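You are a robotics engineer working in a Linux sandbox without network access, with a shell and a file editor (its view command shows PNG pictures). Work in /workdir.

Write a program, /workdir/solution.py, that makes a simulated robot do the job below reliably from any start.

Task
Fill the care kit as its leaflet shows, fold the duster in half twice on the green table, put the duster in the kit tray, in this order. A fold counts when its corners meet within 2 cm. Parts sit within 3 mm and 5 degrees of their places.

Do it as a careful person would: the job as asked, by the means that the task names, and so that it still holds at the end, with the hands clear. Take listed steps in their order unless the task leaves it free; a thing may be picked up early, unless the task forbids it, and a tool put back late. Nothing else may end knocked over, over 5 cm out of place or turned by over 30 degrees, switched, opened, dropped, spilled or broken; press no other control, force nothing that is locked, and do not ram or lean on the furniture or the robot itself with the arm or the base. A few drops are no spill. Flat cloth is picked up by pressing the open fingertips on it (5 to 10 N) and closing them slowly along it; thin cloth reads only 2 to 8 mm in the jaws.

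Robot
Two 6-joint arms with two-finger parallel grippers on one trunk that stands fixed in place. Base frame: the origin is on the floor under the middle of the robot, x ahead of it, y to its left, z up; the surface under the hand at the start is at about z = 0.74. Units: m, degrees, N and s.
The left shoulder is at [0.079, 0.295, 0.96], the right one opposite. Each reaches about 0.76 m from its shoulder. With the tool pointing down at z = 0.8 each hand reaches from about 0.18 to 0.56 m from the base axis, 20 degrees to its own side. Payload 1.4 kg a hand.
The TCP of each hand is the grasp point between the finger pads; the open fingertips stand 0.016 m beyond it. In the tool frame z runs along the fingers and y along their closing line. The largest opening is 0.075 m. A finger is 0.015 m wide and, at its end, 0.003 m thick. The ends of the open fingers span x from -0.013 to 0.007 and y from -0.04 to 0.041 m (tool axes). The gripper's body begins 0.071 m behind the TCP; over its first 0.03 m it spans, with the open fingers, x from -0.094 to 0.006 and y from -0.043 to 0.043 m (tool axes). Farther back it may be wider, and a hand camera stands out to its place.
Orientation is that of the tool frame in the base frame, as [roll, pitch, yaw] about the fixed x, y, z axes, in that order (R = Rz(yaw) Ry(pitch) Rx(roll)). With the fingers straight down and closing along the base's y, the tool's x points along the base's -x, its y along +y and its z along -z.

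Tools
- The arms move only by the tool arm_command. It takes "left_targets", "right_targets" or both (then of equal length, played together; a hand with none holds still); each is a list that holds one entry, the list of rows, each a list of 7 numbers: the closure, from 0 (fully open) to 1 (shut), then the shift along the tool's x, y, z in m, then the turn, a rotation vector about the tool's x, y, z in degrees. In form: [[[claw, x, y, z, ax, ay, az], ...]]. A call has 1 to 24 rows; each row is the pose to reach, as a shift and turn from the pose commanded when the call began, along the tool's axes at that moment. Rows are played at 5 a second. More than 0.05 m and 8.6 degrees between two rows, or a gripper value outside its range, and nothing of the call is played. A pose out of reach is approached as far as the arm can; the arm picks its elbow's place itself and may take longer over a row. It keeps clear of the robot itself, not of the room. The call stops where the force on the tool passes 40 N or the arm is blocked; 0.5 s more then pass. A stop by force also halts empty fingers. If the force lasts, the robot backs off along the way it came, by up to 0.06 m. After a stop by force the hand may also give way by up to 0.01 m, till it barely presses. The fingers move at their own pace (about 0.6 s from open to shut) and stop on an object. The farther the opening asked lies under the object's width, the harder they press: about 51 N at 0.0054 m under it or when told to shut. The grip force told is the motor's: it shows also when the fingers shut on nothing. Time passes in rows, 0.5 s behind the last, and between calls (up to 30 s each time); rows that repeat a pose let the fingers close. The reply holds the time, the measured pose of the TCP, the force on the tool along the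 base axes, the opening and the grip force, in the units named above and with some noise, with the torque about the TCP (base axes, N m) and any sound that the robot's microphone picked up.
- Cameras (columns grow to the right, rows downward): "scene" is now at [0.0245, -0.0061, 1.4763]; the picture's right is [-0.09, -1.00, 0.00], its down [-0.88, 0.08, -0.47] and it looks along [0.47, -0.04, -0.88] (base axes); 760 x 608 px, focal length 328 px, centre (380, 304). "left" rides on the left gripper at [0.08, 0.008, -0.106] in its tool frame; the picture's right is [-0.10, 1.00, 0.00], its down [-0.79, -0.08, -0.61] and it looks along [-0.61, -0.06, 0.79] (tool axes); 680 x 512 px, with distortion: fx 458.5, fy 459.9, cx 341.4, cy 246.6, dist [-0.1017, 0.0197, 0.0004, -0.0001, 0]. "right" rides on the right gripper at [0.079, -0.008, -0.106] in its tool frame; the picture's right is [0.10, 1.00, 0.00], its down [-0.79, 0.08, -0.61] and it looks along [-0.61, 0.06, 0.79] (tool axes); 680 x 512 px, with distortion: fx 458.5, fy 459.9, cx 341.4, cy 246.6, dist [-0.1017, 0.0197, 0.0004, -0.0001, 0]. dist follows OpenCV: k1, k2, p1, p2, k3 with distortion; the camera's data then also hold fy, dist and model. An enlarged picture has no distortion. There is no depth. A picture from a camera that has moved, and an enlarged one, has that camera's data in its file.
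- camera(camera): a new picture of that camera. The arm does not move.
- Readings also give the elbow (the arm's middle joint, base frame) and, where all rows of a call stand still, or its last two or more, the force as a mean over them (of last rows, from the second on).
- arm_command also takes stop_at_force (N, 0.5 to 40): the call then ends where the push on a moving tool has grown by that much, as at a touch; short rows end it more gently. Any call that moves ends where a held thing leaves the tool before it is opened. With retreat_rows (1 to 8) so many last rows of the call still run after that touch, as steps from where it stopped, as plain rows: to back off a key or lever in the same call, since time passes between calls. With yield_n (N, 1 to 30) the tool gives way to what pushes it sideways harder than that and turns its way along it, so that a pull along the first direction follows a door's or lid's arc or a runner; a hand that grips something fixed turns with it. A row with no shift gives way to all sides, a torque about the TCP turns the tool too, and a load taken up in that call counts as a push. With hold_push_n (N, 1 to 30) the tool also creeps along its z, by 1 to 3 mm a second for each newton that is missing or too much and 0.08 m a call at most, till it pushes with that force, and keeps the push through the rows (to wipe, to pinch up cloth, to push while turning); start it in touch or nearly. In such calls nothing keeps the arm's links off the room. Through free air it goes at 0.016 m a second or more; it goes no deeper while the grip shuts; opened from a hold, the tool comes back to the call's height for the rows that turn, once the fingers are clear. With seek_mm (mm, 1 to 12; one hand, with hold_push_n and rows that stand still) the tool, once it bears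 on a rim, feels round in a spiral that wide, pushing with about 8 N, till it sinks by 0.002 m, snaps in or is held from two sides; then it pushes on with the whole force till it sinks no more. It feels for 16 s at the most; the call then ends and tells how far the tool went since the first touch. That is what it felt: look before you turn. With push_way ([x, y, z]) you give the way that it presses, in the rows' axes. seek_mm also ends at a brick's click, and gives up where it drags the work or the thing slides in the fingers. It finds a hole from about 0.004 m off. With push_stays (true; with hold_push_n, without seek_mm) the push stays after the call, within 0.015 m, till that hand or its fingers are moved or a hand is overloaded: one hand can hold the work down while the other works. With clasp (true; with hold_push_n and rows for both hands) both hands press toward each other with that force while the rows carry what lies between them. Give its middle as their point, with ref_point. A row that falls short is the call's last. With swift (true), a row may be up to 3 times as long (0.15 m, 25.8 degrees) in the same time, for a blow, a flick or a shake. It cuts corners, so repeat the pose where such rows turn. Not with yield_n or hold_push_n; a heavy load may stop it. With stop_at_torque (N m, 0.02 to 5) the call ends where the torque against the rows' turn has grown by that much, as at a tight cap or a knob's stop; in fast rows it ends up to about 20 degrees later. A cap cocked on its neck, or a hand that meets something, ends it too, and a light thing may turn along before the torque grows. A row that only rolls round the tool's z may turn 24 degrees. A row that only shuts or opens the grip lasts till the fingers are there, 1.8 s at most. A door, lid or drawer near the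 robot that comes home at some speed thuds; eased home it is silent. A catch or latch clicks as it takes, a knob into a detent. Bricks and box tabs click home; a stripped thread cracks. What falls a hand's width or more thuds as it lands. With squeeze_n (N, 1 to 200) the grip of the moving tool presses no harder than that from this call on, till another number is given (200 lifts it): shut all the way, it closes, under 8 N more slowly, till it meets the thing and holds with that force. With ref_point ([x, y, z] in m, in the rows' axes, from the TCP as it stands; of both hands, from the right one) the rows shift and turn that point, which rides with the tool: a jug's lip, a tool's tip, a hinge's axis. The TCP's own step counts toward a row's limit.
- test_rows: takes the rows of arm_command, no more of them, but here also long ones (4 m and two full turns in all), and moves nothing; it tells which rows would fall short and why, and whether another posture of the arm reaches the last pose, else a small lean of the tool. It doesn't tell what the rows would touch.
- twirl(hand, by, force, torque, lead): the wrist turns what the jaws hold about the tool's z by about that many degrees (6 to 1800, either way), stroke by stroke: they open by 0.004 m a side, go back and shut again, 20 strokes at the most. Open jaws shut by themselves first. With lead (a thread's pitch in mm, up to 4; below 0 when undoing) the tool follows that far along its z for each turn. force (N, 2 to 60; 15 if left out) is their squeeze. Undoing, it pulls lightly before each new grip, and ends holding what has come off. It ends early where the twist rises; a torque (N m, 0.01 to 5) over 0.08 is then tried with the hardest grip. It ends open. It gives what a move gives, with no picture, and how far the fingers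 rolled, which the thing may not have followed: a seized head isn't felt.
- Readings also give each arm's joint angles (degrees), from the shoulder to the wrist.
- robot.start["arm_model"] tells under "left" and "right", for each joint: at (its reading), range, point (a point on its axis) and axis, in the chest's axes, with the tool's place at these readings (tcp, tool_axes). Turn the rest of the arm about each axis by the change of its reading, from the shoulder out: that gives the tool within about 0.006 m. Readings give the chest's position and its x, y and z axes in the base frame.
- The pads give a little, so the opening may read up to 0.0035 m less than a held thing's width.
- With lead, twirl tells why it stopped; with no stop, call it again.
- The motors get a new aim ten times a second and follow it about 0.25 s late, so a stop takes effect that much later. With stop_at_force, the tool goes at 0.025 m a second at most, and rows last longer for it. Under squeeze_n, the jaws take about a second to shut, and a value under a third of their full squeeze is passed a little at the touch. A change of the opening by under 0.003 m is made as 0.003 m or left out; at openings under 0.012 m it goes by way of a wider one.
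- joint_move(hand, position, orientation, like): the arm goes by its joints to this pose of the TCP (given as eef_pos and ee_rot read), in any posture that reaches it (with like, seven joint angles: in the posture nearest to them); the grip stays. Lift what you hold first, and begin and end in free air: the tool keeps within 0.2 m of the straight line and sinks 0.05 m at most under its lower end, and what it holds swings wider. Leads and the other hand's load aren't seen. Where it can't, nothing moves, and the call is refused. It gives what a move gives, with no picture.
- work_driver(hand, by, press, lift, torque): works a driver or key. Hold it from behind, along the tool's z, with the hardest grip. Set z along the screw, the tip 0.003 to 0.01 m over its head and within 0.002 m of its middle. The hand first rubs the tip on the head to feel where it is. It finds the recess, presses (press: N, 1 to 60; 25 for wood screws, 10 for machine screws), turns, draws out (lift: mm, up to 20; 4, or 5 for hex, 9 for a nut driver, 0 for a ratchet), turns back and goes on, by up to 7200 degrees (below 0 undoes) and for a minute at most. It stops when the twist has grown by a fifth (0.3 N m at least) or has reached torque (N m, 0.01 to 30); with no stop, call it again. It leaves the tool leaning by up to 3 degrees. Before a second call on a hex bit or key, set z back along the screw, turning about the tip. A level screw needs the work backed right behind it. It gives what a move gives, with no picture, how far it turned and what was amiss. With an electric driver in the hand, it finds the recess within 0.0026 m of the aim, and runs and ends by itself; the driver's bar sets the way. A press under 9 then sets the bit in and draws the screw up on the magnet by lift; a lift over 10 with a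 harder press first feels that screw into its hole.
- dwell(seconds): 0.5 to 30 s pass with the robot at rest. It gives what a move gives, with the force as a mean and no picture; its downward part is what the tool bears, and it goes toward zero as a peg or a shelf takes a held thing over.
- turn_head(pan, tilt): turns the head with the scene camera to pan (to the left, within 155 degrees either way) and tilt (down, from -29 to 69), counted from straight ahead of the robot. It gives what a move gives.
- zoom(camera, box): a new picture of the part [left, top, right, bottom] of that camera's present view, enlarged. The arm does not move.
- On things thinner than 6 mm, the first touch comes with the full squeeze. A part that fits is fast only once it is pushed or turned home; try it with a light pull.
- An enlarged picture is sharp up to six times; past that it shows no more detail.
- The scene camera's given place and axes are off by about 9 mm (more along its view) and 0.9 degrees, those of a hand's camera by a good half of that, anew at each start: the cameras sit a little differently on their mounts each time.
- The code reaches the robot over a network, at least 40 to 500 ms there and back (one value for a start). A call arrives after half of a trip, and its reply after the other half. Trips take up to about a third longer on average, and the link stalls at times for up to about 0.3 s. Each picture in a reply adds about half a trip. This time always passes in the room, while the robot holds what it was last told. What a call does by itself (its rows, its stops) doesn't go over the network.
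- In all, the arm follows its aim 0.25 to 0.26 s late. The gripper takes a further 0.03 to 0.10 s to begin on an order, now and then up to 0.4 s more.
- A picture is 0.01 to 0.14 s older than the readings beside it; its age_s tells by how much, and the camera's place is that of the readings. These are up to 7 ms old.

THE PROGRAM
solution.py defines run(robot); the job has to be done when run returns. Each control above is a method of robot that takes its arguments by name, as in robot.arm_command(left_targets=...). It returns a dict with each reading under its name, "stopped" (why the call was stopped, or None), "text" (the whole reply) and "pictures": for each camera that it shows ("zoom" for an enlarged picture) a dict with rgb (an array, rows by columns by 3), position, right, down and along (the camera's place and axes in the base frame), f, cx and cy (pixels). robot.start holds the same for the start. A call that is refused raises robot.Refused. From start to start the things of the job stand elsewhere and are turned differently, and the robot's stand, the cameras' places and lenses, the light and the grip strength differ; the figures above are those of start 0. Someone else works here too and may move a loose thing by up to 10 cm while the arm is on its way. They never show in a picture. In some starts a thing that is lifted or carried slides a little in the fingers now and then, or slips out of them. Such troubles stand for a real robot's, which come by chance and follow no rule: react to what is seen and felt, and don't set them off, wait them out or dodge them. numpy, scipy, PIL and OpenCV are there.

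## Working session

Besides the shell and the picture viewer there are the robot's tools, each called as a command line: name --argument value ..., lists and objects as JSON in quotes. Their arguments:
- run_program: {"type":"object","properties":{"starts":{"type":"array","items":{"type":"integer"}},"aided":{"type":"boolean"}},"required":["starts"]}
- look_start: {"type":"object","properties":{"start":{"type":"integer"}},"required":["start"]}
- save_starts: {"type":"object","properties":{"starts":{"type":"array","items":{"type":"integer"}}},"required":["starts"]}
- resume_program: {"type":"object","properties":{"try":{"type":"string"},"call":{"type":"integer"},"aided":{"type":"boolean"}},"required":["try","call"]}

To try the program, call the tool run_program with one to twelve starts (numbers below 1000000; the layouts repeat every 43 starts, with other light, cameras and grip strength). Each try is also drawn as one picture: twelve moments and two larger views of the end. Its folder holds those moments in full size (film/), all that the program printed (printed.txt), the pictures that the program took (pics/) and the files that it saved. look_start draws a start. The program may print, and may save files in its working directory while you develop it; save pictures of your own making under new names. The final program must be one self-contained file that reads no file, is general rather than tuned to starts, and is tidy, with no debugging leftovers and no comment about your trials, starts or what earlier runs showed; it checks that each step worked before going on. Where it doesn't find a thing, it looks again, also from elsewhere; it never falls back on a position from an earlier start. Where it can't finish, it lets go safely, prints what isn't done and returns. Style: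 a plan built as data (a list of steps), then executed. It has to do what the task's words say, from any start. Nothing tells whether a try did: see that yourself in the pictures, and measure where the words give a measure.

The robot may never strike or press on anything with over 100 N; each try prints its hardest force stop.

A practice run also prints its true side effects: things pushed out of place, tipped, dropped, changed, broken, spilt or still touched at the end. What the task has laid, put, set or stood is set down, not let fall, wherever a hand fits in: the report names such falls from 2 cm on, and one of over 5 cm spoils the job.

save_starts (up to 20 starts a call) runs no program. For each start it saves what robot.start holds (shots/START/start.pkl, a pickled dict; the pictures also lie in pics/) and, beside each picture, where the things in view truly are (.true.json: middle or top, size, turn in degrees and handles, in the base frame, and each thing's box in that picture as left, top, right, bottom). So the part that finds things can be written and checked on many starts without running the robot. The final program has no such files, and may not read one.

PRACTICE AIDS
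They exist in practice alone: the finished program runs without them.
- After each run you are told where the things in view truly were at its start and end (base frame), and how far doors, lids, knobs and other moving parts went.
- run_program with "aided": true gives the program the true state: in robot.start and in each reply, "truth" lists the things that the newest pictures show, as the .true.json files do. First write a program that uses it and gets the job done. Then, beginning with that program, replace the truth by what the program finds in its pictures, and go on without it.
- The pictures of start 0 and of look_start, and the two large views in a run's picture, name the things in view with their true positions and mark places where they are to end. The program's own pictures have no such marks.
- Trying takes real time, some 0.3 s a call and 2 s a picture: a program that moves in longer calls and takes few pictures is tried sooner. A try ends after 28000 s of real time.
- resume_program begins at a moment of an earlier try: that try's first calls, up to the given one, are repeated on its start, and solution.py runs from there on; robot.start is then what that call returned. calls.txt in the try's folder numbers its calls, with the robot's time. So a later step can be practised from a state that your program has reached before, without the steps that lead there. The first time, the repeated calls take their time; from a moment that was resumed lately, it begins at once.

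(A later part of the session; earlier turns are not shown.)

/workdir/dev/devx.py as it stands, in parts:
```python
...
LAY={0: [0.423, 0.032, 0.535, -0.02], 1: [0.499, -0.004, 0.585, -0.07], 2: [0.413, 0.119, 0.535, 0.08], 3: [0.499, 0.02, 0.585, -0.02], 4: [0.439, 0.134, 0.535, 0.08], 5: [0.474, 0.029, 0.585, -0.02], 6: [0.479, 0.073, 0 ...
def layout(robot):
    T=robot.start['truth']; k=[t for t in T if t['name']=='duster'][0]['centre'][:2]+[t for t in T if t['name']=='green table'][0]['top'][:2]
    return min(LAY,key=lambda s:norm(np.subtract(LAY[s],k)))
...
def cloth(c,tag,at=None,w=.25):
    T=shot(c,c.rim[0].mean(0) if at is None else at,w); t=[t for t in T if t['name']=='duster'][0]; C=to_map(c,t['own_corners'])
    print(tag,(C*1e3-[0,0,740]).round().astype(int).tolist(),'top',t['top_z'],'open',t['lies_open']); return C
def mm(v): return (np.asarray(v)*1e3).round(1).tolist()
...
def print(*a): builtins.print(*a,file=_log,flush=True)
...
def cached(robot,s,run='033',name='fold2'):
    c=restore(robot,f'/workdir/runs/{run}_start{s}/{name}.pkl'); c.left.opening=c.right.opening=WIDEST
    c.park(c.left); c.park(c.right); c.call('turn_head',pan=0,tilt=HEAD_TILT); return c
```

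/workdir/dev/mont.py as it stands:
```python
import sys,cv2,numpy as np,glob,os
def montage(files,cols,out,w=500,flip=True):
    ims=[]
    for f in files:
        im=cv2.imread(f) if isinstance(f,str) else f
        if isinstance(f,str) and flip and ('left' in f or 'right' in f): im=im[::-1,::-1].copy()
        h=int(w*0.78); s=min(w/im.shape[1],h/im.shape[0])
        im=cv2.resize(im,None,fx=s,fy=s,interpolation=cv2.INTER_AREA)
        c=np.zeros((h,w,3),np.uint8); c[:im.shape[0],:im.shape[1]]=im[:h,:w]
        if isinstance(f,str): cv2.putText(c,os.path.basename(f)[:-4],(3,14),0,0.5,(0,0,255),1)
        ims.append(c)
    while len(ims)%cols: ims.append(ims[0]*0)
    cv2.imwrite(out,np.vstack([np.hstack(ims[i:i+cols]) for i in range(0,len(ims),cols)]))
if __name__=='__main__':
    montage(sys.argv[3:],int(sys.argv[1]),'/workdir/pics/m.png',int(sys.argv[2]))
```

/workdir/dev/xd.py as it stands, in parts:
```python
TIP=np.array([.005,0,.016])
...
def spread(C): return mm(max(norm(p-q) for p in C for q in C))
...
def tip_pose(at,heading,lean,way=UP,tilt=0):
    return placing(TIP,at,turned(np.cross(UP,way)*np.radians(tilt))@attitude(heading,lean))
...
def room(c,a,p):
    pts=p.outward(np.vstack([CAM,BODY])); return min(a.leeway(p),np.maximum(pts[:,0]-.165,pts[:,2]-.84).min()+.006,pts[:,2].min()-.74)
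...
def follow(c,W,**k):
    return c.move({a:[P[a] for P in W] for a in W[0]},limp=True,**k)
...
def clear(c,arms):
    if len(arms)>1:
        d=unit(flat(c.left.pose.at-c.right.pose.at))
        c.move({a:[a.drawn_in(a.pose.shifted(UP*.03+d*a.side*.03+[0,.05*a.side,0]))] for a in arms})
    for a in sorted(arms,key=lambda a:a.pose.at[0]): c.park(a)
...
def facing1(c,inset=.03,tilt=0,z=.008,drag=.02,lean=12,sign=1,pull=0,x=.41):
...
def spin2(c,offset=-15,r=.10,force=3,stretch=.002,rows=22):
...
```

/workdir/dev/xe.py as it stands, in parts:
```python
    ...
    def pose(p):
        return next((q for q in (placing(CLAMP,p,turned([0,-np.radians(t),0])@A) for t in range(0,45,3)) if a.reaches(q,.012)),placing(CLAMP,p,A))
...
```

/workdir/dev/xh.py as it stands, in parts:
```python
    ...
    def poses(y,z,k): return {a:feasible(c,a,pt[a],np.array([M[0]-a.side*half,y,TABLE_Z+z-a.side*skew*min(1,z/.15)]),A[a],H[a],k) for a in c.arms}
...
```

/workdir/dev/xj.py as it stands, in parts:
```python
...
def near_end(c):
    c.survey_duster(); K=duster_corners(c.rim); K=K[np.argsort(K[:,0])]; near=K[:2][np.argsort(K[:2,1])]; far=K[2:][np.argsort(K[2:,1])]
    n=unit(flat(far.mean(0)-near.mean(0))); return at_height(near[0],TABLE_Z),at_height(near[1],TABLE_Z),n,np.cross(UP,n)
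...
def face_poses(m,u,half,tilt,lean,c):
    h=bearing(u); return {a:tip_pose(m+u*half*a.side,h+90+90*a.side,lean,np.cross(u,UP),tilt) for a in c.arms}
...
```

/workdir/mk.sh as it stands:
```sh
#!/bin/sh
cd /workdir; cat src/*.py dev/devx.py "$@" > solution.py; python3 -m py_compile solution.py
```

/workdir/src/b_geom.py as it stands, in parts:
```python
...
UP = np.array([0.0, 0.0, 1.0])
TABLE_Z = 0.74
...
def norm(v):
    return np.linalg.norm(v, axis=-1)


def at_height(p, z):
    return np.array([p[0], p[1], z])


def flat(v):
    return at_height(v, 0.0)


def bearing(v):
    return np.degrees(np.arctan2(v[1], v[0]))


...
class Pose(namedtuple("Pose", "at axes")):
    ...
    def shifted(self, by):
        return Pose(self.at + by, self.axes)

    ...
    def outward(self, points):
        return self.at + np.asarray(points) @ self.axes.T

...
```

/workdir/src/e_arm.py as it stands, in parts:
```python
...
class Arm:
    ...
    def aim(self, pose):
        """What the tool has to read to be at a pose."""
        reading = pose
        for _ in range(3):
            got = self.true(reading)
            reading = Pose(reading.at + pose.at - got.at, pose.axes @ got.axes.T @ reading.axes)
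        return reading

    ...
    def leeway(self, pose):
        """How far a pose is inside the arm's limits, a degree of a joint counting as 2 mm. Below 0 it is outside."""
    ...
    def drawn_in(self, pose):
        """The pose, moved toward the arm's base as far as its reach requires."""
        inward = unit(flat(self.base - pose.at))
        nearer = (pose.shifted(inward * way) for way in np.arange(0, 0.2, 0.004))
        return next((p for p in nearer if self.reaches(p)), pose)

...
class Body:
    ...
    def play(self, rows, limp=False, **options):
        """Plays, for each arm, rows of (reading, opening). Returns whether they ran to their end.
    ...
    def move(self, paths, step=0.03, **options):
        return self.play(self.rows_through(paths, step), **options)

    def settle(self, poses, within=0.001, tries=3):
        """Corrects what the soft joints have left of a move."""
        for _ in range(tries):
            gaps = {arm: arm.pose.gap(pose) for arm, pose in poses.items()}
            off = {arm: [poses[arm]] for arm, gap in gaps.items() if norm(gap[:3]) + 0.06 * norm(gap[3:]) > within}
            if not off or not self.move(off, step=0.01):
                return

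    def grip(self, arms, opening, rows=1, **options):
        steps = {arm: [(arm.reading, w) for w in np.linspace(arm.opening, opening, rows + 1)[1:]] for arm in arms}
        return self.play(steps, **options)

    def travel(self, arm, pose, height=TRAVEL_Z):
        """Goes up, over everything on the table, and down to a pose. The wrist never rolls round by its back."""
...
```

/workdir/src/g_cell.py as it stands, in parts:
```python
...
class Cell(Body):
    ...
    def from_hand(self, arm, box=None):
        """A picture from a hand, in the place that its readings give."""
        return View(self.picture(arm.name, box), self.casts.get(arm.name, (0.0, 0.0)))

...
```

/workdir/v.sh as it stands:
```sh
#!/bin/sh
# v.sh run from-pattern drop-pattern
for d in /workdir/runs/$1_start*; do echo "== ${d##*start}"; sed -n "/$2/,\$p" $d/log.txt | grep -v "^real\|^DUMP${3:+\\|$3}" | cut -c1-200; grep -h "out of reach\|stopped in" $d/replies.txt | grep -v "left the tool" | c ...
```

run_program --starts '[0,8,30,26,20,28]' --aided true

```text
start 0: the program ran to its end; ended at 138 s after 69 calls; force stops 0; side effects: none; picture: runs/034_start0/film.png
truly, at the start (base frame, m): polish tin middle [0.356, 0.335, 0.755], turned 120.0 degrees; oil bottle middle [0.445, 0.283, 0.779], turned 68.0 degrees; buffing brush middle [0.637, 0.288, 0.759], turned 42.0 degrees; filler stick middle [0.701, 0.227, 0.765], turned -64.0 degrees; filler stick middle [0.264, 0.264, 0.765], turned -78.0 degrees; duster middle [0.423, 0.032, 0.74], its own corners [[0.253, 0.196, 0.741], [0.262, -0.128, 0.741], [0.585, -0.125, 0.741], [0.576, 0.198, 0.741]], 100% lying open; green table top [0.535, -0.02, 0.74], turned -90.0 degrees; kit tray top [0.389, -0.286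, 0.745], turned -90.0 degrees; kit tray middle [0.43, -0.286, 0.753], turned -90.0 degrees
truly, at the end (base frame, m): polish tin middle [0.356, 0.335, 0.755], turned 120.0 degrees; oil bottle middle [0.445, 0.283, 0.779], turned 68.0 degrees; buffing brush middle [0.637, 0.288, 0.759], turned 42.0 degrees; filler stick middle [0.701, 0.227, 0.765], turned -64.0 degrees; filler stick middle [0.264, 0.264, 0.765], turned -78.0 degrees; duster middle [0.428, 0.011, 0.75], its own corners [[0.479, -0.064, 0.741], [0.406, -0.069, 0.742], [0.404, -0.07, 0.743], [0.472, -0.063, 0.742]], 22% lying open; green table top [0.535, -0.02, 0.74], turned -90.0 degrees; kit tray top [0.389, -0.286, 0.745], turned -90.0 degrees

start 8: the program ran to its end; ended at 131 s after 68 calls; force stops 0; side effects: none; picture: runs/034_start8/film.png
truly, at the start (base frame, m): polish tin middle [0.301, 0.248, 0.755], turned 179.0 degrees; oil bottle middle [0.621, 0.328, 0.779], turned 78.0 degrees; buffing brush middle [0.386, 0.275, 0.759], turned 40.0 degrees; filler stick middle [0.478, 0.333, 0.765], turned -32.0 degrees; filler stick middle [0.456, 0.285, 0.765], turned -167.0 degrees; duster middle [0.434, 0.024, 0.74], its own corners [[0.269, 0.193, 0.741], [0.268, -0.131, 0.741], [0.591, -0.137, 0.741], [0.592, 0.186, 0.741]], 100% lying open; green table top [0.535, -0.02, 0.74], turned -90.0 degrees; kit tray top [0.389, -0.286, 0.745], turned -90.0 degrees; kit tray middle [0.43, -0.286, 0.753], turned -90.0 degrees
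truly, at the end (base frame, m): polish tin middle [0.301, 0.248, 0.755], turned 179.0 degrees; oil bottle middle [0.621, 0.328, 0.779], turned 78.0 degrees; buffing brush middle [0.386, 0.275, 0.759], turned 40.0 degrees; filler stick middle [0.478, 0.333, 0.765], turned -32.0 degrees; filler stick middle [0.456, 0.285, 0.765], turned -167.0 degrees; duster middle [0.42, 0.031, 0.748], its own corners [[0.503, -0.034, 0.741], [0.396, -0.055, 0.741], [0.396, -0.056, 0.742], [0.488, -0.036, 0.742]], 24% lying open; green table top [0.535, -0.02, 0.74], turned -90.0 degrees; kit tray top [0.389, -0.286, 0.745], turned -90.0 degrees

start 30: the program ran to its end; ended at 145 s after 68 calls; force stops 0; side effects: none; picture: runs/034_start30/film.png
truly, at the start (base frame, m): polish tin middle [0.379, 0.441, 0.755], turned -51.0 degrees; oil bottle middle [0.397, 0.304, 0.779], turned 178.0 degrees; buffing brush middle [0.605, 0.307, 0.759], turned 144.0 degrees; filler stick middle [0.347, 0.27, 0.765], turned -53.0 degrees; filler stick middle [0.492, 0.451, 0.765], turned -105.0 degrees; duster middle [0.452, 0.068, 0.74], its own corners [[0.27, 0.22, 0.741], [0.301, -0.102, 0.741], [0.623, -0.078, 0.741], [0.592, 0.244, 0.741]], 100% lying open; green table top [0.535, 0.03, 0.74], turned -90.0 degrees; kit tray top [0.389, -0.236, 0.745], turned -90.0 degrees; kit tray middle [0.43, -0.236, 0.753], turned -90.0 degrees
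truly, at the end (base frame, m): polish tin middle [0.379, 0.441, 0.755], turned -51.0 degrees; oil bottle middle [0.397, 0.304, 0.779], turned 178.0 degrees; buffing brush middle [0.605, 0.307, 0.759], turned 144.0 degrees; filler stick middle [0.347, 0.27, 0.765], turned -53.0 degrees; filler stick middle [0.492, 0.451, 0.765], turned -105.0 degrees; duster middle [0.415, 0.084, 0.748], its own corners [[0.507, 0.009, 0.741], [0.392, 0.022, 0.746], [0.39, 0.014, 0.748], [0.496, 0.006, 0.742]], 26% lying open; green table top [0.535, 0.03, 0.74], turned -90.0 degrees; kit tray top [0.389, -0.236, 0.745], turned -90.0 degrees

start 26: the program ran to its end; ended at 174 s after 71 calls; force stops 0; side effects: none; picture: runs/034_start26/film.png
truly, at the start (base frame, m): polish tin middle [0.307, 0.231, 0.755], turned -177.0 degrees; oil bottle middle [0.482, 0.204, 0.779], turned -85.0 degrees; buffing brush middle [0.605, 0.262, 0.759], turned 98.0 degrees; filler stick middle [0.368, 0.268, 0.765], turned -46.0 degrees; filler stick middle [0.535, 0.211, 0.765], turned -162.0 degrees; duster middle [0.427, -0.013, 0.74], its own corners [[0.267, 0.161, 0.741], [0.256, -0.162, 0.741], [0.579, -0.18, 0.741], [0.59, 0.143, 0.741]], 100% lying open; green table top [0.535, -0.07, 0.74], turned -90.0 degrees; kit tray top [0.389, -0.336, 0.745], turned -90.0 degrees; kit tray middle [0.43, -0.336, 0.753], turned -90.0 degrees
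truly, at the end (base frame, m): polish tin middle [0.307, 0.231, 0.755], turned -177.0 degrees; oil bottle middle [0.482, 0.204, 0.779], turned -85.0 degrees; buffing brush middle [0.605, 0.262, 0.759], turned 98.0 degrees; filler stick middle [0.368, 0.268, 0.765], turned -46.0 degrees; filler stick middle [0.535, 0.211, 0.765], turned -162.0 degrees; duster middle [0.41, 0.003, 0.753], its own corners [[0.292, -0.049, 0.741], [0.401, -0.058, 0.742], [0.353, -0.062, 0.743], [0.347, -0.073, 0.741]], 24% lying open; green table top [0.535, -0.07, 0.74], turned -90.0 degrees; kit tray top [0.389, -0.336, 0.745], turned -90.0 degrees

start 20: the program ran to its end; ended at 172 s after 68 calls; force stops 0; side effects: none; picture: runs/034_start20/film.png
truly, at the start (base frame, m): polish tin middle [0.699, 0.158, 0.755], turned 107.0 degrees; oil bottle middle [0.356, 0.321, 0.779], turned -22.0 degrees; buffing brush middle [0.277, 0.382, 0.759], turned -9.0 degrees; filler stick middle [0.501, 0.25, 0.765], turned -168.0 degrees; filler stick middle [0.353, 0.246, 0.765], turned -26.0 degrees; duster middle [0.42, 0.011, 0.74], its own corners [[0.242, 0.168, 0.741], [0.265, -0.155, 0.741], [0.587, -0.139, 0.741], [0.565, 0.183, 0.741]], 100% lying open; green table top [0.535, -0.02, 0.74], turned -90.0 degrees; kit tray top [0.389, -0.286, 0.745], turned -90.0 degrees; kit tray middle [0.43, -0.286, 0.753], turned -90.0 degrees
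truly, at the end (base frame, m): polish tin middle [0.699, 0.158, 0.755], turned 107.0 degrees; oil bottle middle [0.356, 0.321, 0.779], turned -22.0 degrees; buffing brush middle [0.277, 0.382, 0.759], turned -9.0 degrees; filler stick middle [0.501, 0.25, 0.765], turned -168.0 degrees; filler stick middle [0.353, 0.246, 0.765], turned -26.0 degrees; duster middle [0.41, 0.036, 0.752], its own corners [[0.283, -0.019, 0.741], [0.394, -0.022, 0.746], [0.393, -0.025, 0.746], [0.413, -0.026, 0.741]], 26% lying open; green table top [0.535, -0.02, 0.74], turned -90.0 degrees; kit tray top [0.389, -0.286, 0.745], turned -90.0 degrees

start 28: the program ran to its end; ended at 129 s after 65 calls; force stops 0; side effects: none; picture: runs/034_start28/film.png
truly, at the start (base frame, m): polish tin middle [0.632, 0.287, 0.755], turned 166.0 degrees; oil bottle middle [0.336, 0.251, 0.779], turned -75.0 degrees; buffing brush middle [0.282, 0.401, 0.759], turned -177.0 degrees; filler stick middle [0.551, 0.331, 0.765], turned 133.0 degrees; filler stick middle [0.334, 0.373, 0.765], turned -18.0 degrees; duster middle [0.435, 0.049, 0.74], its own corners [[0.238, 0.181, 0.741], [0.303, -0.136, 0.741], [0.621, -0.077, 0.741], [0.556, 0.239, 0.741]], 100% lying open; green table top [0.535, -0.02, 0.74], turned -90.0 degrees; kit tray top [0.389, -0.286, 0.745], turned -90.0 degrees; kit tray middle [0.43, -0.286, 0.753], turned -90.0 degrees
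truly, at the end (base frame, m): polish tin middle [0.632, 0.287, 0.755], turned 166.0 degrees; oil bottle middle [0.336, 0.251, 0.779], turned -75.0 degrees; buffing brush middle [0.282, 0.401, 0.759], turned -177.0 degrees; filler stick middle [0.551, 0.331, 0.765], turned 133.0 degrees; filler stick middle [0.334, 0.373, 0.765], turned -18.0 degrees; duster middle [0.375, -0.122, 0.755], its own corners [[0.541, -0.091, 0.741], [0.349, -0.205, 0.75], [0.314, -0.208, 0.746], [0.536, -0.096, 0.742]], 38% lying open; green table top [0.535, -0.02, 0.74], turned -90.0 degrees; kit tray top [0.389, -0.286, 0.745], turned -90.0 degrees; kit tray middle [0.43, -0.286, 0.753], turned -90.0 degrees; care kit leaflet middle [0.734, -0.212, 0.873], turned -90.0 degrees
```

```bash
cd /workdir && ./v.sh 034 '^turned' 'pressed'
```

```text
== 0
turned [[584, -25, 1], [263, -47, 1], [260, -47, 2], [576, -27, 1]] top 0.758 open 0.52
GAPS [8.0, 2.1] [3.0, 0.1] angle 4 len 322.4
VAR {'mode': 'flip'}
turned [[584, -25, 1], [263, -47, 1], [260, -47, 2], [576, -27, 1]] top 0.758 open 0.52
pinched [[555, -28, 1], [302, -29, 1], [298, -29, 4], [548, -29, 2]] top 0.778 open 0.39
 gath [-30.1, 40.8, 39.8, -29.1] w 0.003 0.0027
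 room [73, 68, 95, 65, 42]
over [[478, -55, 1], [406, -34, 71], [403, -35, 78], [470, -55, 2]] top 0.847 open 0.21
  over SPREAD 109.7 far B-T [8.0, -0.9] near B-T [3.0, 1.1] near-far [-69.9, 20.8]
 aim [116.8, -30.0, 0.0]
 room [24, 22]
laid [[478, -55, 1], [410, -67, 18], [409, -68, 21], [470, -55, 2]] top 0.787 open 0.22
  laid SPREAD 72.7 far B-T [8.0, -0.9] near B-T [1.0, 1.0] near-far [-64.3, -12.1]
open [[478, -55, 1], [397, -66, 1], [395, -65, 1], [470, -55, 2]] top 0.785 open 0.22
  open SPREAD 83.4 far B-T [8.0, -0.9] near B-T [2.0, -1.0] near-far [-77.8, -10.3]
fold2 [[478, -55, 1], [405, -62, 2], [403, -63, 3], [471, -55, 2]] top 0.793 open 0.22
  END SPREAD 75.3 far B-T [7.0, -0.9] near B-T [2.0, 1.0] near-far [-70.4, -7.2]
== 20
turned [[584, -44, 1], [266, -68, 1], [258, -67, 1], [575, -47, 1]] top 0.757 open 0.52
GAPS [8.0, 3.0] [8.0, -1.0] angle 4 len 318.1
VAR {'mode': 'spring', 'w': 0.056, 'force': 15}
turned [[584, -44, 1], [266, -68, 1], [258, -67, 1], [575, -47, 1]] top 0.757 open 0.52
pinched [[568, -40, 1], [287, -50, 1], [287, -53, 2], [559, -43, 1]] top 0.77 open 0.43
 gath [-15.7, 22.2, 29.9, -16.7] w 0.0107 0.0027
 L 265.5 room [60, 101, 62, 36]
hang [[298, -46, 1], [301, -59, 267], [301, -64, 271], [295, -75, 38]] top 1.042 open 0.08
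 hang [3.1, 29.0, -37.0] [0.0, 5.0, -4.0]
over [[299, -35, 1], [398, -46, 32], [397, -51, 35], [413, -38, 1]] top 0.806 open 0.22
  over SPREAD 114.0 far B-T [-114.0, 2.5] near B-T [1.0, 5.0] near-far [42.4, -11.7]
 aim [95.6, 19.2, 0.0]
laid [[286, -32, 1], [400, -34, 5], [399, -36, 5], [411, -37, 0]] top 0.779 open 0.25
  laid SPREAD 125.1 far B-T [-125.0, 4.6] near B-T [1.0, 2.0] near-far [51.0, -0.2]
open [[282, -29, 1], [392, -33, 6], [392, -35, 6], [412, -37, 1]] top 0.779 open 0.26
  open SPREAD 130.2 far B-T [-130.0, 7.6] near B-T [0.0, 2.0] near-far [45.0, -0.7]
fold2 [[282, -29, 1], [393, -33, 6], [392, -36, 6], [412, -37, 1]] top 0.78 open 0.26
  END SPREAD 130.2 far B-T [-130.0, 7.6] near B-T [1.0, 3.0] near-far [45.5, -1.2]
== 26
turned [[591, -62, 1], [275, -88, 1], [270, -88, 1], [584, -64, 2]] top 0.757 open 0.52
GAPS [7.0, 2.1] [5.0, 0.1] angle 4 len 316.8
VAR {'mode': 'unpinch'}
turned [[591, -62, 1], [275, -88, 1], [270, -88, 1], [584, -64, 2]] top 0.757 open 0.52
pinched [[563, -64, 1], [307, -72, 1], [306, -70, 8], [555, -64, 2]] top 0.777 open 0.39
 gath [-28.0, 32.9, 37.0, -28.9] w 0.0026 0.0024
 L 242.2 room [76, 101, 58, 43]
hang [[329, -70, 1], [307, -83, 248], [306, -83, 253], [332, -91, 20]] top 1.029 open 0.08
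 hang [-3.2, 21.0, -19.0] [1.0, 0.0, -5.0]
over [[318, -55, 1], [416, -63, 32], [405, -65, 38], [372, -79, 1]] top 0.819 open 0.22
  over SPREAD 102.2 far B-T [-53.3, 23.4] near B-T [11.0, 2.1] near-far [65.0, 2.7]
 aim [77.7, 9.6, 0.0]
laid [[313, -63, 1], [399, -64, 1], [388, -66, 5], [369, -77, 1]] top 0.789 open 0.21
  laid SPREAD 86.0 far B-T [-56.1, 13.4] near B-T [11.0, 2.1] near-far [52.5, 4.6]
open [[296, -52, 1], [406, -60, 2], [359, -66, 9], [352, -76, 1]] top 0.778 open 0.24
  open SPREAD 109.4 far B-T [-55.3, 23.4] near B-T [46.9, 5.5] near-far [58.0, 1.1]
fold2 [[296, -52, 1], [406, -60, 2], [358, -65, 3], [352, -76, 1]] top 0.781 open 0.24
  END SPREAD 109.4 far B-T [-55.3, 23.4] near B-T [48.0, 4.5] near-far [57.5, 1.6]
== 28
turned [[593, -39, 1], [275, -66, 1], [269, -67, 2], [585, -41, 2]] top 0.757 open 0.52
GAPS [8.0, 2.0] [6.0, 1.0] angle 5 len 319.1
VAR {}
turned [[593, -39, 1], [275, -66, 1], [269, -67, 2], [585, -41, 2]] top 0.757 open 0.52
pinched [[560, -59, 1], [308, -57, 4], [298, -55, 3], [554, -60, 2]] top 0.777 open 0.46
 gath [-34.5, 33.6, 29.9, -32.5] w 0.0034
on wall [[547, -98, 1], [355, -212, 10], [320, -215, 6], [542, -103, 2]] top 0.807 open 0.38
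  wall SPREAD 255.4 far B-T [5.0, 5.0] near B-T [35.0, 2.9] near-far [-207.2, -112.7]
 room -23
gripped [[547, -98, 1], [355, -212, 10], [320, -215, 6], [542, -103, 2]] top 0.807 open 0.38
 w 0.0 flap [-2.5, -29.7, -19.0] [-37.5, -32.6, -23.0]
right hand out of reach, approached as far as the arm can: row 18 (row 18: joint 6 at its end (1 is at the shoulder); short by 0.0
right hand out of reach, approached as far as the arm can: row 1 (row 1: joint 6 at its end (1 is at the shoulder); short by 0.005
right hand out of reach, approached as far as the arm can: row 3 (row 3: joint 6 at its end (1 is at the shoulder); short by 0.005
== 30
turned [[579, 18, 1], [258, -8, 1], [252, -8, 2], [572, 15, 2]] top 0.756 open 0.52
GAPS [7.0, 3.0] [6.0, 0.0] angle 4 len 321.9
VAR {'mode': 'flip', 'w': 0.044, 'force': 18, 'm': 0.003}
turned [[579, 18, 1], [258, -8, 1], [252, -8, 2], [572, 15, 2]] top 0.756 open 0.52
pinched [[564, 19, 1], [274, 17, 3], [273, 26, 12], [554, 15, 2]] top 0.77 open 0.43
 gath [-14.9, 17.6, 23.1, -17.9] w 0.0024 0.002
 room [48, 68, 94, 60, 19]
over [[502, 7, 1], [379, 14, 56], [381, 13, 87], [491, 4, 2]] top 0.84 open 0.27
  over SPREAD 148.6 far B-T [11.0, 3.1] near B-T [-2.0, 1.0] near-far [-116.6, 8.3]
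 aim [180.4, -9.6, 0.0]
 room [-54, -63]
laid [[502, 7, 1], [392, 6, 44], [398, 7, 72], [491, 4, 2]] top 0.824 open 0.26
  laid SPREAD 125.9 far B-T [11.0, 3.1] near B-T [-6.0, -0.0] near-far [-101.5, 0.9]
open [[502, 7, 1], [387, 19, 6], [385, 11, 8], [491, 4, 2]] top 0.788 open 0.26
  open SPREAD 117.3 far B-T [11.0, 3.1] near B-T [2.0, 8.0] near-far [-110.6, 9.8]
fold2 [[502, 7, 1], [387, 19, 6], [385, 11, 8], [491, 4, 2]] top 0.788 open 0.26
  END SPREAD 117.3 far B-T [11.0, 3.1] near B-T [2.0, 8.0] near-far [-110.6, 9.8]
right hand out of reach, approached as far as the arm can: row 4 (row 4: joint 4 at its end (1 is at the shoulder); short by 0.008
right hand out of reach, approached as far as the arm can: row 2 (row 2: joint 4 at its end (1 is at the shoulder); short by 0.008
== 8
turned [[581, -45, 1], [265, -65, 1], [259, -65, 1], [573, -47, 2]] top 0.756 open 0.51
GAPS [8.0, 2.0] [6.0, -0.0] angle 4 len 316.8
VAR {'mode': 'flip', 'w': 0.056, 'force': 15}
turned [[581, -45, 1], [265, -65, 1], [259, -65, 1], [573, -47, 2]] top 0.756 open 0.51
pinched [[565, -37, 1], [289, -50, 0], [288, -49, 1], [555, -38, 2]] top 0.772 open 0.42
 gath [-15.5, 24.9, 30.0, -17.4] w 0.0036 0.0024
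 room [60, 68, 89, 55, 25]
over [[500, -43, 1], [394, -54, 67], [397, -53, 73], [485, -45, 2]] top 0.837 open 0.25
  over SPREAD 126.1 far B-T [15.0, 1.9] near B-T [-3.0, -1.0] near-far [-97.0, -9.0]
 aim [158.6, 3.5, 0.0]
 room [-30, -39]
laid [[500, -43, 1], [413, -55, 55], [415, -54, 61], [485, -45, 2]] top 0.826 open 0.24
  laid SPREAD 104.6 far B-T [15.0, 1.9] near B-T [-2.0, -1.0] near-far [-78.6, -10.1]
open [[500, -43, 1], [393, -64, 1], [393, -65, 2], [485, -45, 2]] top 0.775 open 0.24
  open SPREAD 109.2 far B-T [15.0, 1.9] near B-T [0.0, 1.0] near-far [-99.6, -20.0]
fold2 [[500, -43, 1], [393, -64, 1], [393, -65, 2], [485, -45, 2]] top 0.775 open 0.24
  END SPREAD 109.2 far B-T [15.0, 1.9] near B-T [0.0, 1.0] near-far [-99.6, -20.0]
right hand out of reach, approached as far as the arm can: row 4 (row 4: joint 4 at its end (1 is at the shoulder); short by 0.007
right hand out of reach, approached as far as the arm can: row 4 (row 4: joint 4 at its end (1 is at the shoulder); short by 0.009
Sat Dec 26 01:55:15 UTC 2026
```

```bash
cd /workdir && f(){ ls runs/034_start$1/pics/*.png | tail -$2; }; python3 dev/mont.py 5 380 $(f 0 10 | grep -v xx) $(f 8 5) $(f 30 5)
```

```text
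(no output)
```

View /workdir/pics/m.png

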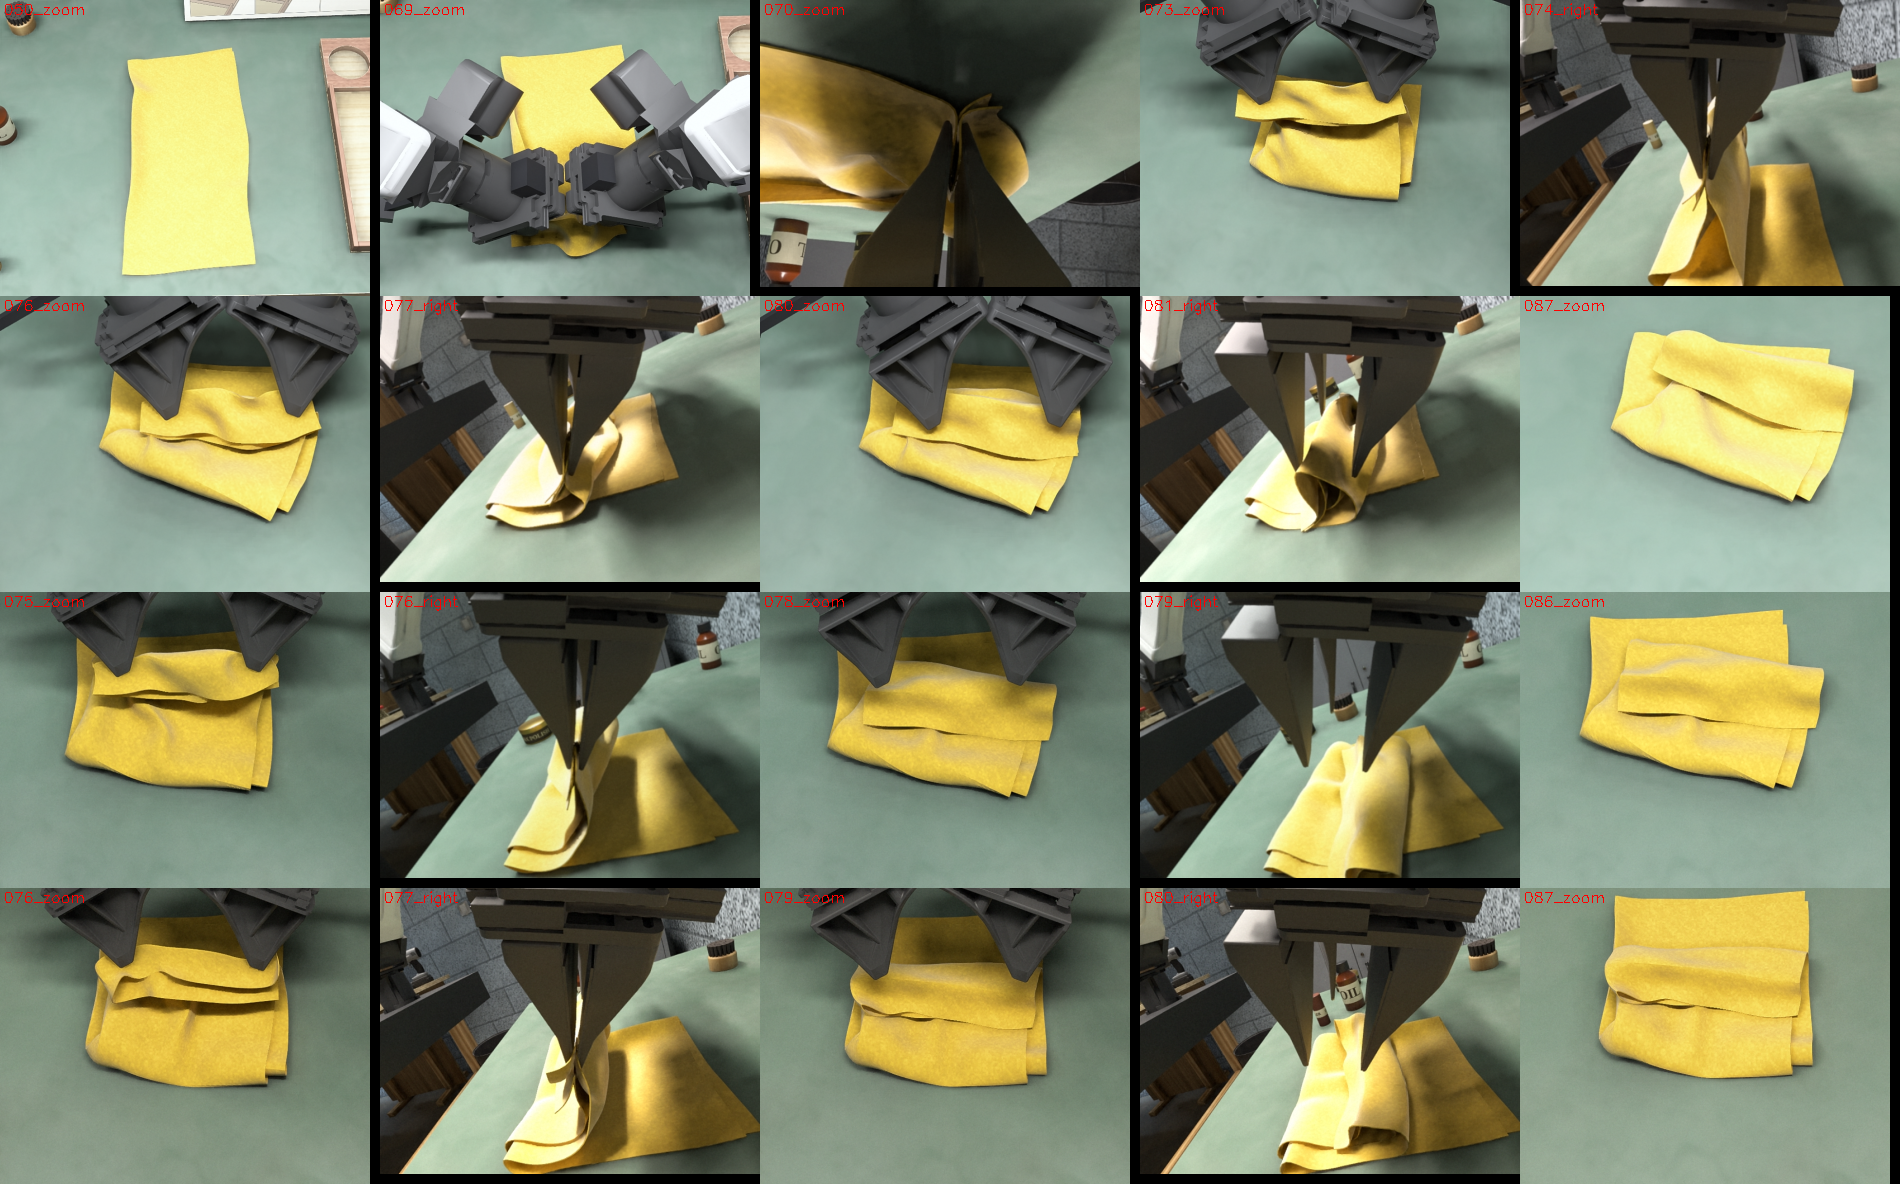

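```bash
cd /workdir
cat > dev/xk.py <<'E'
def stage1(robot):
    s=layout(robot); c=cached(robot,s); c.rim=(np.array([[*LAY[s][:2],.74]]),None)
    facing1(c,tilt=30,sign=-1,inset=.025,lean=16,pull=.004,drag=.04,x=.175); spin2(c); return c,[0,8,30,26,20,28].index(s)
def pairs(tag,C): print(' ',tag,'SPREAD',spread(C),'far T-B',mm(C[2]-C[1])[:2],'held T-B',mm(C[3]-C[0])[:2],'held-far',mm((C[0]+C[3]-C[1]-C[2])/2)[:2])
def gather(c,poses,w,force,peek=None):
    arms=list(poses); c.grip(arms,w)
    for a,p in poses.items(): c.travel(a,p.shifted(-p.axes[:,2]*.04),height=.84)
    low={a:p.shifted(UP*.009) for a,p in poses.items()}
    c.move({a:[p] for a,p in low.items()},step=.01); c.settle(low)
    way=np.mean([a.reading.axes.T@-UP for a in poses],0).tolist(); off=lambda:[mm(a.pose.outward(TIP)-p.outward(TIP)) for a,p in poses.items()]
    c.grip(arms,w,6,hold_push_n=force,push_way=way); A=off()
    if peek: c.from_hand(peek,(200,90,480,300))
    c.grip(arms,0,int(w/.0032),hold_push_n=force,push_way=way,limp=True); c.grip(arms,0,2,limp=True)
    print(' pressed',A,'shut',off(),[a.width for a in arms]); return {a:a.pose.outward(TIP) for a in arms}
def flip(c,a0=.0035,w=.034,force=15,ia=.018,ic=.022,lean=30,pull=.004,tilt=30,grip=.032,zl=.008,carry=True):
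    R,Lf=c.right,c.left; Cl,O,n,u=near_end(c); C=cloth(c,'turned'); h=bearing(u); print(' outline-truth',mm(O-C[0])); O=at_height(C[0],TABLE_Z); d=a0+w/2
    got=gather(c,{R:tip_pose(Cl+n*d+u*ic,h,lean),Lf:tip_pose(O+n*d-u*ia,h+180,lean)},w,force,Lf)
    M=at_height((got[R]+got[Lf])/2,TABLE_Z); half=norm(flat(got[R]-got[Lf]))/2+pull
    D=cloth(c,'pinched',M+n*.1,.22); print(' gath',mm((D-C)@n)); c.from_hand(Lf,(200,90,480,300))
    def P(x,z,t,o=np.zeros(3)):
        return next((Q for Q in (face_poses(M+n*x+UP*z+o,u,half,t-k,lean,c) for k in range(0,50,4)) if min(a.leeway(p) for a,p in Q.items())>.012))
    W=[P(0,.03,-5),P(-.01,.10,-15),P(-.01,.18,-5),P(.03,.15,5),P(.08,.10,20)]; print(' room',[min(round(room(c,a,p)*1e3) for a,p in Q.items()) for Q in W])
    follow(c,W,step=.015); D=cloth(c,'over',M+n*.1,.18); pairs('over',D); c.from_hand(Lf)
    o=flat(D[[1,2]].mean(0)-(M+u*(half+ia-.002)))-n*(grip-.004); print(' aim',mm(o))
    W=[P(-.012,.04,tilt,o),P(0,zl,tilt,o)]; print(' tilt',round(np.degrees(np.arcsin(abs(W[-1][R].axes[2,1])))))
    follow(c,W,step=.008); pairs('laid',cloth(c,'laid',M+n*.1,.15)); c.from_hand(Lf)
    Q=W[-1]; c.play({a:[(a.aim(p.shifted(n*.016*k+UP*.012*k)),.032*k) for k in (.2,.4,.6,.8,1,1)] for a,p in Q.items()},limp=True); pairs('open',cloth(c,'open',M+n*.1,.15)); c.from_hand(Lf)
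    c.move({a:[a.drawn_in(a.pose.shifted(n*.02+UP*.012)),a.drawn_in(a.pose.shifted(n*.02+UP*.05))] for a in c.arms},step=.008,limp=True)
    clear(c,c.arms); C=cloth(c,'fold2',M+n*.09,.14); pairs('END',C); return C
E
cat > dev/x22.py <<'E'
def experiment(robot):
    c,i=stage1(robot)
    J=[dict(),dict(a0=-.001,w=.038),dict(a0=-.004,w=.040,force=18),dict(w=.040),dict(a0=-.002,w=.046),dict(a0=.008,w=.030,force=18)][i]; print('VAR',J)
    flip(c,**J)
E
./mk.sh dev/xd.py dev/xe.py dev/xf.py dev/xg.py dev/xj.py dev/xk.py dev/x22.py
```

```text
(no output)
```

run_program --starts '[0,8,30,26,20,28]' --aided true

```text
start 0: the program ran to its end; ended at 121 s after 66 calls; force stops 0; side effects: none; picture: runs/035_start0/film.png
truly, at the start (base frame, m): polish tin middle [0.356, 0.335, 0.755], turned 120.0 degrees; oil bottle middle [0.445, 0.283, 0.779], turned 68.0 degrees; buffing brush middle [0.637, 0.288, 0.759], turned 42.0 degrees; filler stick middle [0.701, 0.227, 0.765], turned -64.0 degrees; filler stick middle [0.264, 0.264, 0.765], turned -78.0 degrees; duster middle [0.423, 0.032, 0.74], its own corners [[0.253, 0.196, 0.741], [0.262, -0.128, 0.741], [0.585, -0.125, 0.741], [0.576, 0.198, 0.741]], 100% lying open; green table top [0.535, -0.02, 0.74], turned -90.0 degrees; kit tray top [0.389, -0.286, 0.745], turned -90.0 degrees; kit tray middle [0.43, -0.286, 0.753], turned -90.0 degrees
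truly, at the end (base frame, m): polish tin middle [0.356, 0.335, 0.755], turned 120.0 degrees; oil bottle middle [0.445, 0.283, 0.779], turned 68.0 degrees; buffing brush middle [0.637, 0.288, 0.759], turned 42.0 degrees; filler stick middle [0.701, 0.227, 0.765], turned -64.0 degrees; filler stick middle [0.264, 0.264, 0.765], turned -78.0 degrees; duster middle [0.377, 0.004, 0.746], its own corners [[0.288, -0.051, 0.742], [0.456, 0.071, 0.741], [0.449, 0.099, 0.741], [0.394, 0.095, 0.742]], 27% lying open; green table top [0.535, -0.02, 0.74], turned -90.0 degrees; kit tray top [0.389, -0.286, 0.745], turned -90.0 degrees

start 8: the program ran to its end; ended at 135 s after 67 calls; force stops 0; side effects: none; picture: runs/035_start8/film.png
truly, at the start (base frame, m): polish tin middle [0.301, 0.248, 0.755], turned 179.0 degrees; oil bottle middle [0.621, 0.328, 0.779], turned 78.0 degrees; buffing brush middle [0.386, 0.275, 0.759], turned 40.0 degrees; filler stick middle [0.478, 0.333, 0.765], turned -32.0 degrees; filler stick middle [0.456, 0.285, 0.765], turned -167.0 degrees; duster middle [0.434, 0.024, 0.74], its own corners [[0.269, 0.193, 0.741], [0.268, -0.131, 0.741], [0.591, -0.137, 0.741], [0.592, 0.186, 0.741]], 100% lying open; green table top [0.535, -0.02, 0.74], turned -90.0 degrees; kit tray top [0.389, -0.286, 0.745], turned -90.0 degrees; kit tray middle [0.43, -0.286, 0.753], turned -90.0 degrees
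truly, at the end (base frame, m): polish tin middle [0.301, 0.248, 0.755], turned 179.0 degrees; oil bottle middle [0.621, 0.328, 0.779], turned 78.0 degrees; buffing brush middle [0.386, 0.275, 0.759], turned 40.0 degrees; filler stick middle [0.478, 0.333, 0.765], turned -32.0 degrees; filler stick middle [0.456, 0.285, 0.765], turned -167.0 degrees; duster middle [0.382, 0.005, 0.746], its own corners [[0.397, 0.098, 0.744], [0.448, 0.075, 0.741], [0.446, 0.08, 0.742], [0.397, 0.084, 0.753]], 25% lying open; green table top [0.535, -0.02, 0.74], turned -90.0 degrees; kit tray top [0.389, -0.286, 0.745], turned -90.0 degrees

start 30: the program ran to its end; ended at 136 s after 68 calls; force stops 2, the hardest at 44 N; side effects: none; picture: runs/035_start30/film.png
truly, at the start (base frame, m): polish tin middle [0.379, 0.441, 0.755], turned -51.0 degrees; oil bottle middle [0.397, 0.304, 0.779], turned 178.0 degrees; buffing brush middle [0.605, 0.307, 0.759], turned 144.0 degrees; filler stick middle [0.347, 0.27, 0.765], turned -53.0 degrees; filler stick middle [0.492, 0.451, 0.765], turned -105.0 degrees; duster middle [0.452, 0.068, 0.74], its own corners [[0.27, 0.22, 0.741], [0.301, -0.102, 0.741], [0.623, -0.078, 0.741], [0.592, 0.244, 0.741]], 100% lying open; green table top [0.535, 0.03, 0.74], turned -90.0 degrees; kit tray top [0.389, -0.236, 0.745], turned -90.0 degrees; kit tray middle [0.43, -0.236, 0.753], turned -90.0 degrees
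truly, at the end (base frame, m): polish tin middle [0.379, 0.441, 0.755], turned -51.0 degrees; oil bottle middle [0.397, 0.304, 0.779], turned 178.0 degrees; buffing brush middle [0.605, 0.307, 0.759], turned 144.0 degrees; filler stick middle [0.347, 0.27, 0.765], turned -53.0 degrees; filler stick middle [0.492, 0.451, 0.765], turned -105.0 degrees; duster middle [0.367, -0.004, 0.75], its own corners [[0.307, -0.084, 0.75], [0.446, 0.076, 0.741], [0.461, 0.075, 0.741], [0.437, 0.065, 0.743]], 28% lying open; green table top [0.535, 0.03, 0.74], turned -90.0 degrees; kit tray top [0.389, -0.236, 0.745], turned -90.0 degrees

start 26: the program ran to its end; ended at 165 s after 67 calls; force stops 0; side effects: none; picture: runs/035_start26/film.png
truly, at the start (base frame, m): polish tin middle [0.307, 0.231, 0.755], turned -177.0 degrees; oil bottle middle [0.482, 0.204, 0.779], turned -85.0 degrees; buffing brush middle [0.605, 0.262, 0.759], turned 98.0 degrees; filler stick middle [0.368, 0.268, 0.765], turned -46.0 degrees; filler stick middle [0.535, 0.211, 0.765], turned -162.0 degrees; duster middle [0.427, -0.013, 0.74], its own corners [[0.267, 0.161, 0.741], [0.256, -0.162, 0.741], [0.579, -0.18, 0.741], [0.59, 0.143, 0.741]], 100% lying open; green table top [0.535, -0.07, 0.74], turned -90.0 degrees; kit tray top [0.389, -0.336, 0.745], turned -90.0 degrees; kit tray middle [0.43, -0.336, 0.753], turned -90.0 degrees
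truly, at the end (base frame, m): polish tin middle [0.307, 0.231, 0.755], turned -177.0 degrees; oil bottle middle [0.5, 0.203, 0.779], turned -83.0 degrees; buffing brush middle [0.605, 0.262, 0.759], turned 98.0 degrees; filler stick middle [0.368, 0.268, 0.765], turned -46.0 degrees; filler stick middle [0.535, 0.211, 0.765], turned -162.0 degrees; duster middle [0.365, -0.019, 0.747], its own corners [[0.271, -0.099, 0.742], [0.439, 0.063, 0.741], [0.442, 0.064, 0.742], [0.424, 0.078, 0.757]], 30% lying open; green table top [0.535, -0.07, 0.74], turned -90.0 degrees; kit tray top [0.389, -0.336, 0.745], turned -90.0 degrees

start 20: the program ran to its end; ended at 156 s after 65 calls; force stops 0; side effects: none; picture: runs/035_start20/film.png
truly, at the start (base frame, m): polish tin middle [0.699, 0.158, 0.755], turned 107.0 degrees; oil bottle middle [0.356, 0.321, 0.779], turned -22.0 degrees; buffing brush middle [0.277, 0.382, 0.759], turned -9.0 degrees; filler stick middle [0.501, 0.25, 0.765], turned -168.0 degrees; filler stick middle [0.353, 0.246, 0.765], turned -26.0 degrees; duster middle [0.42, 0.011, 0.74], its own corners [[0.242, 0.168, 0.741], [0.265, -0.155, 0.741], [0.587, -0.139, 0.741], [0.565, 0.183, 0.741]], 100% lying open; green table top [0.535, -0.02, 0.74], turned -90.0 degrees; kit tray top [0.389, -0.286, 0.745], turned -90.0 degrees; kit tray middle [0.43, -0.286, 0.753], turned -90.0 degrees
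truly, at the end (base frame, m): polish tin middle [0.699, 0.158, 0.755], turned 107.0 degrees; oil bottle middle [0.356, 0.321, 0.779], turned -22.0 degrees; buffing brush middle [0.277, 0.382, 0.759], turned -9.0 degrees; filler stick middle [0.501, 0.25, 0.765], turned -168.0 degrees; filler stick middle [0.353, 0.246, 0.765], turned -26.0 degrees; duster middle [0.386, -0.013, 0.746], its own corners [[0.434, 0.069, 0.748], [0.453, 0.058, 0.741], [0.457, 0.059, 0.742], [0.476, 0.059, 0.746]], 25% lying open; green table top [0.535, -0.02, 0.74], turned -90.0 degrees; kit tray top [0.389, -0.286, 0.745], turned -90.0 degrees

start 28: the program ran to its end; ended at 125 s after 68 calls; force stops 0; side effects: none; picture: runs/035_start28/film.png
truly, at the start (base frame, m): polish tin middle [0.632, 0.287, 0.755], turned 166.0 degrees; oil bottle middle [0.336, 0.251, 0.779], turned -75.0 degrees; buffing brush middle [0.282, 0.401, 0.759], turned -177.0 degrees; filler stick middle [0.551, 0.331, 0.765], turned 133.0 degrees; filler stick middle [0.334, 0.373, 0.765], turned -18.0 degrees; duster middle [0.435, 0.049, 0.74], its own corners [[0.238, 0.181, 0.741], [0.303, -0.136, 0.741], [0.621, -0.077, 0.741], [0.556, 0.239, 0.741]], 100% lying open; green table top [0.535, -0.02, 0.74], turned -90.0 degrees; kit tray top [0.389, -0.286, 0.745], turned -90.0 degrees; kit tray middle [0.43, -0.286, 0.753], turned -90.0 degrees
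truly, at the end (base frame, m): polish tin middle [0.632, 0.287, 0.755], turned 166.0 degrees; oil bottle middle [0.336, 0.251, 0.779], turned -75.0 degrees; buffing brush middle [0.282, 0.401, 0.759], turned -177.0 degrees; filler stick middle [0.551, 0.331, 0.765], turned 133.0 degrees; filler stick middle [0.334, 0.373, 0.765], turned -18.0 degrees; duster middle [0.367, -0.008, 0.747], its own corners [[0.29, -0.092, 0.742], [0.448, 0.071, 0.741], [0.445, 0.074, 0.741], [0.391, 0.077, 0.745]], 30% lying open; green table top [0.535, -0.02, 0.74], turned -90.0 degrees; kit tray top [0.389, -0.286, 0.745], turned -90.0 degrees
```

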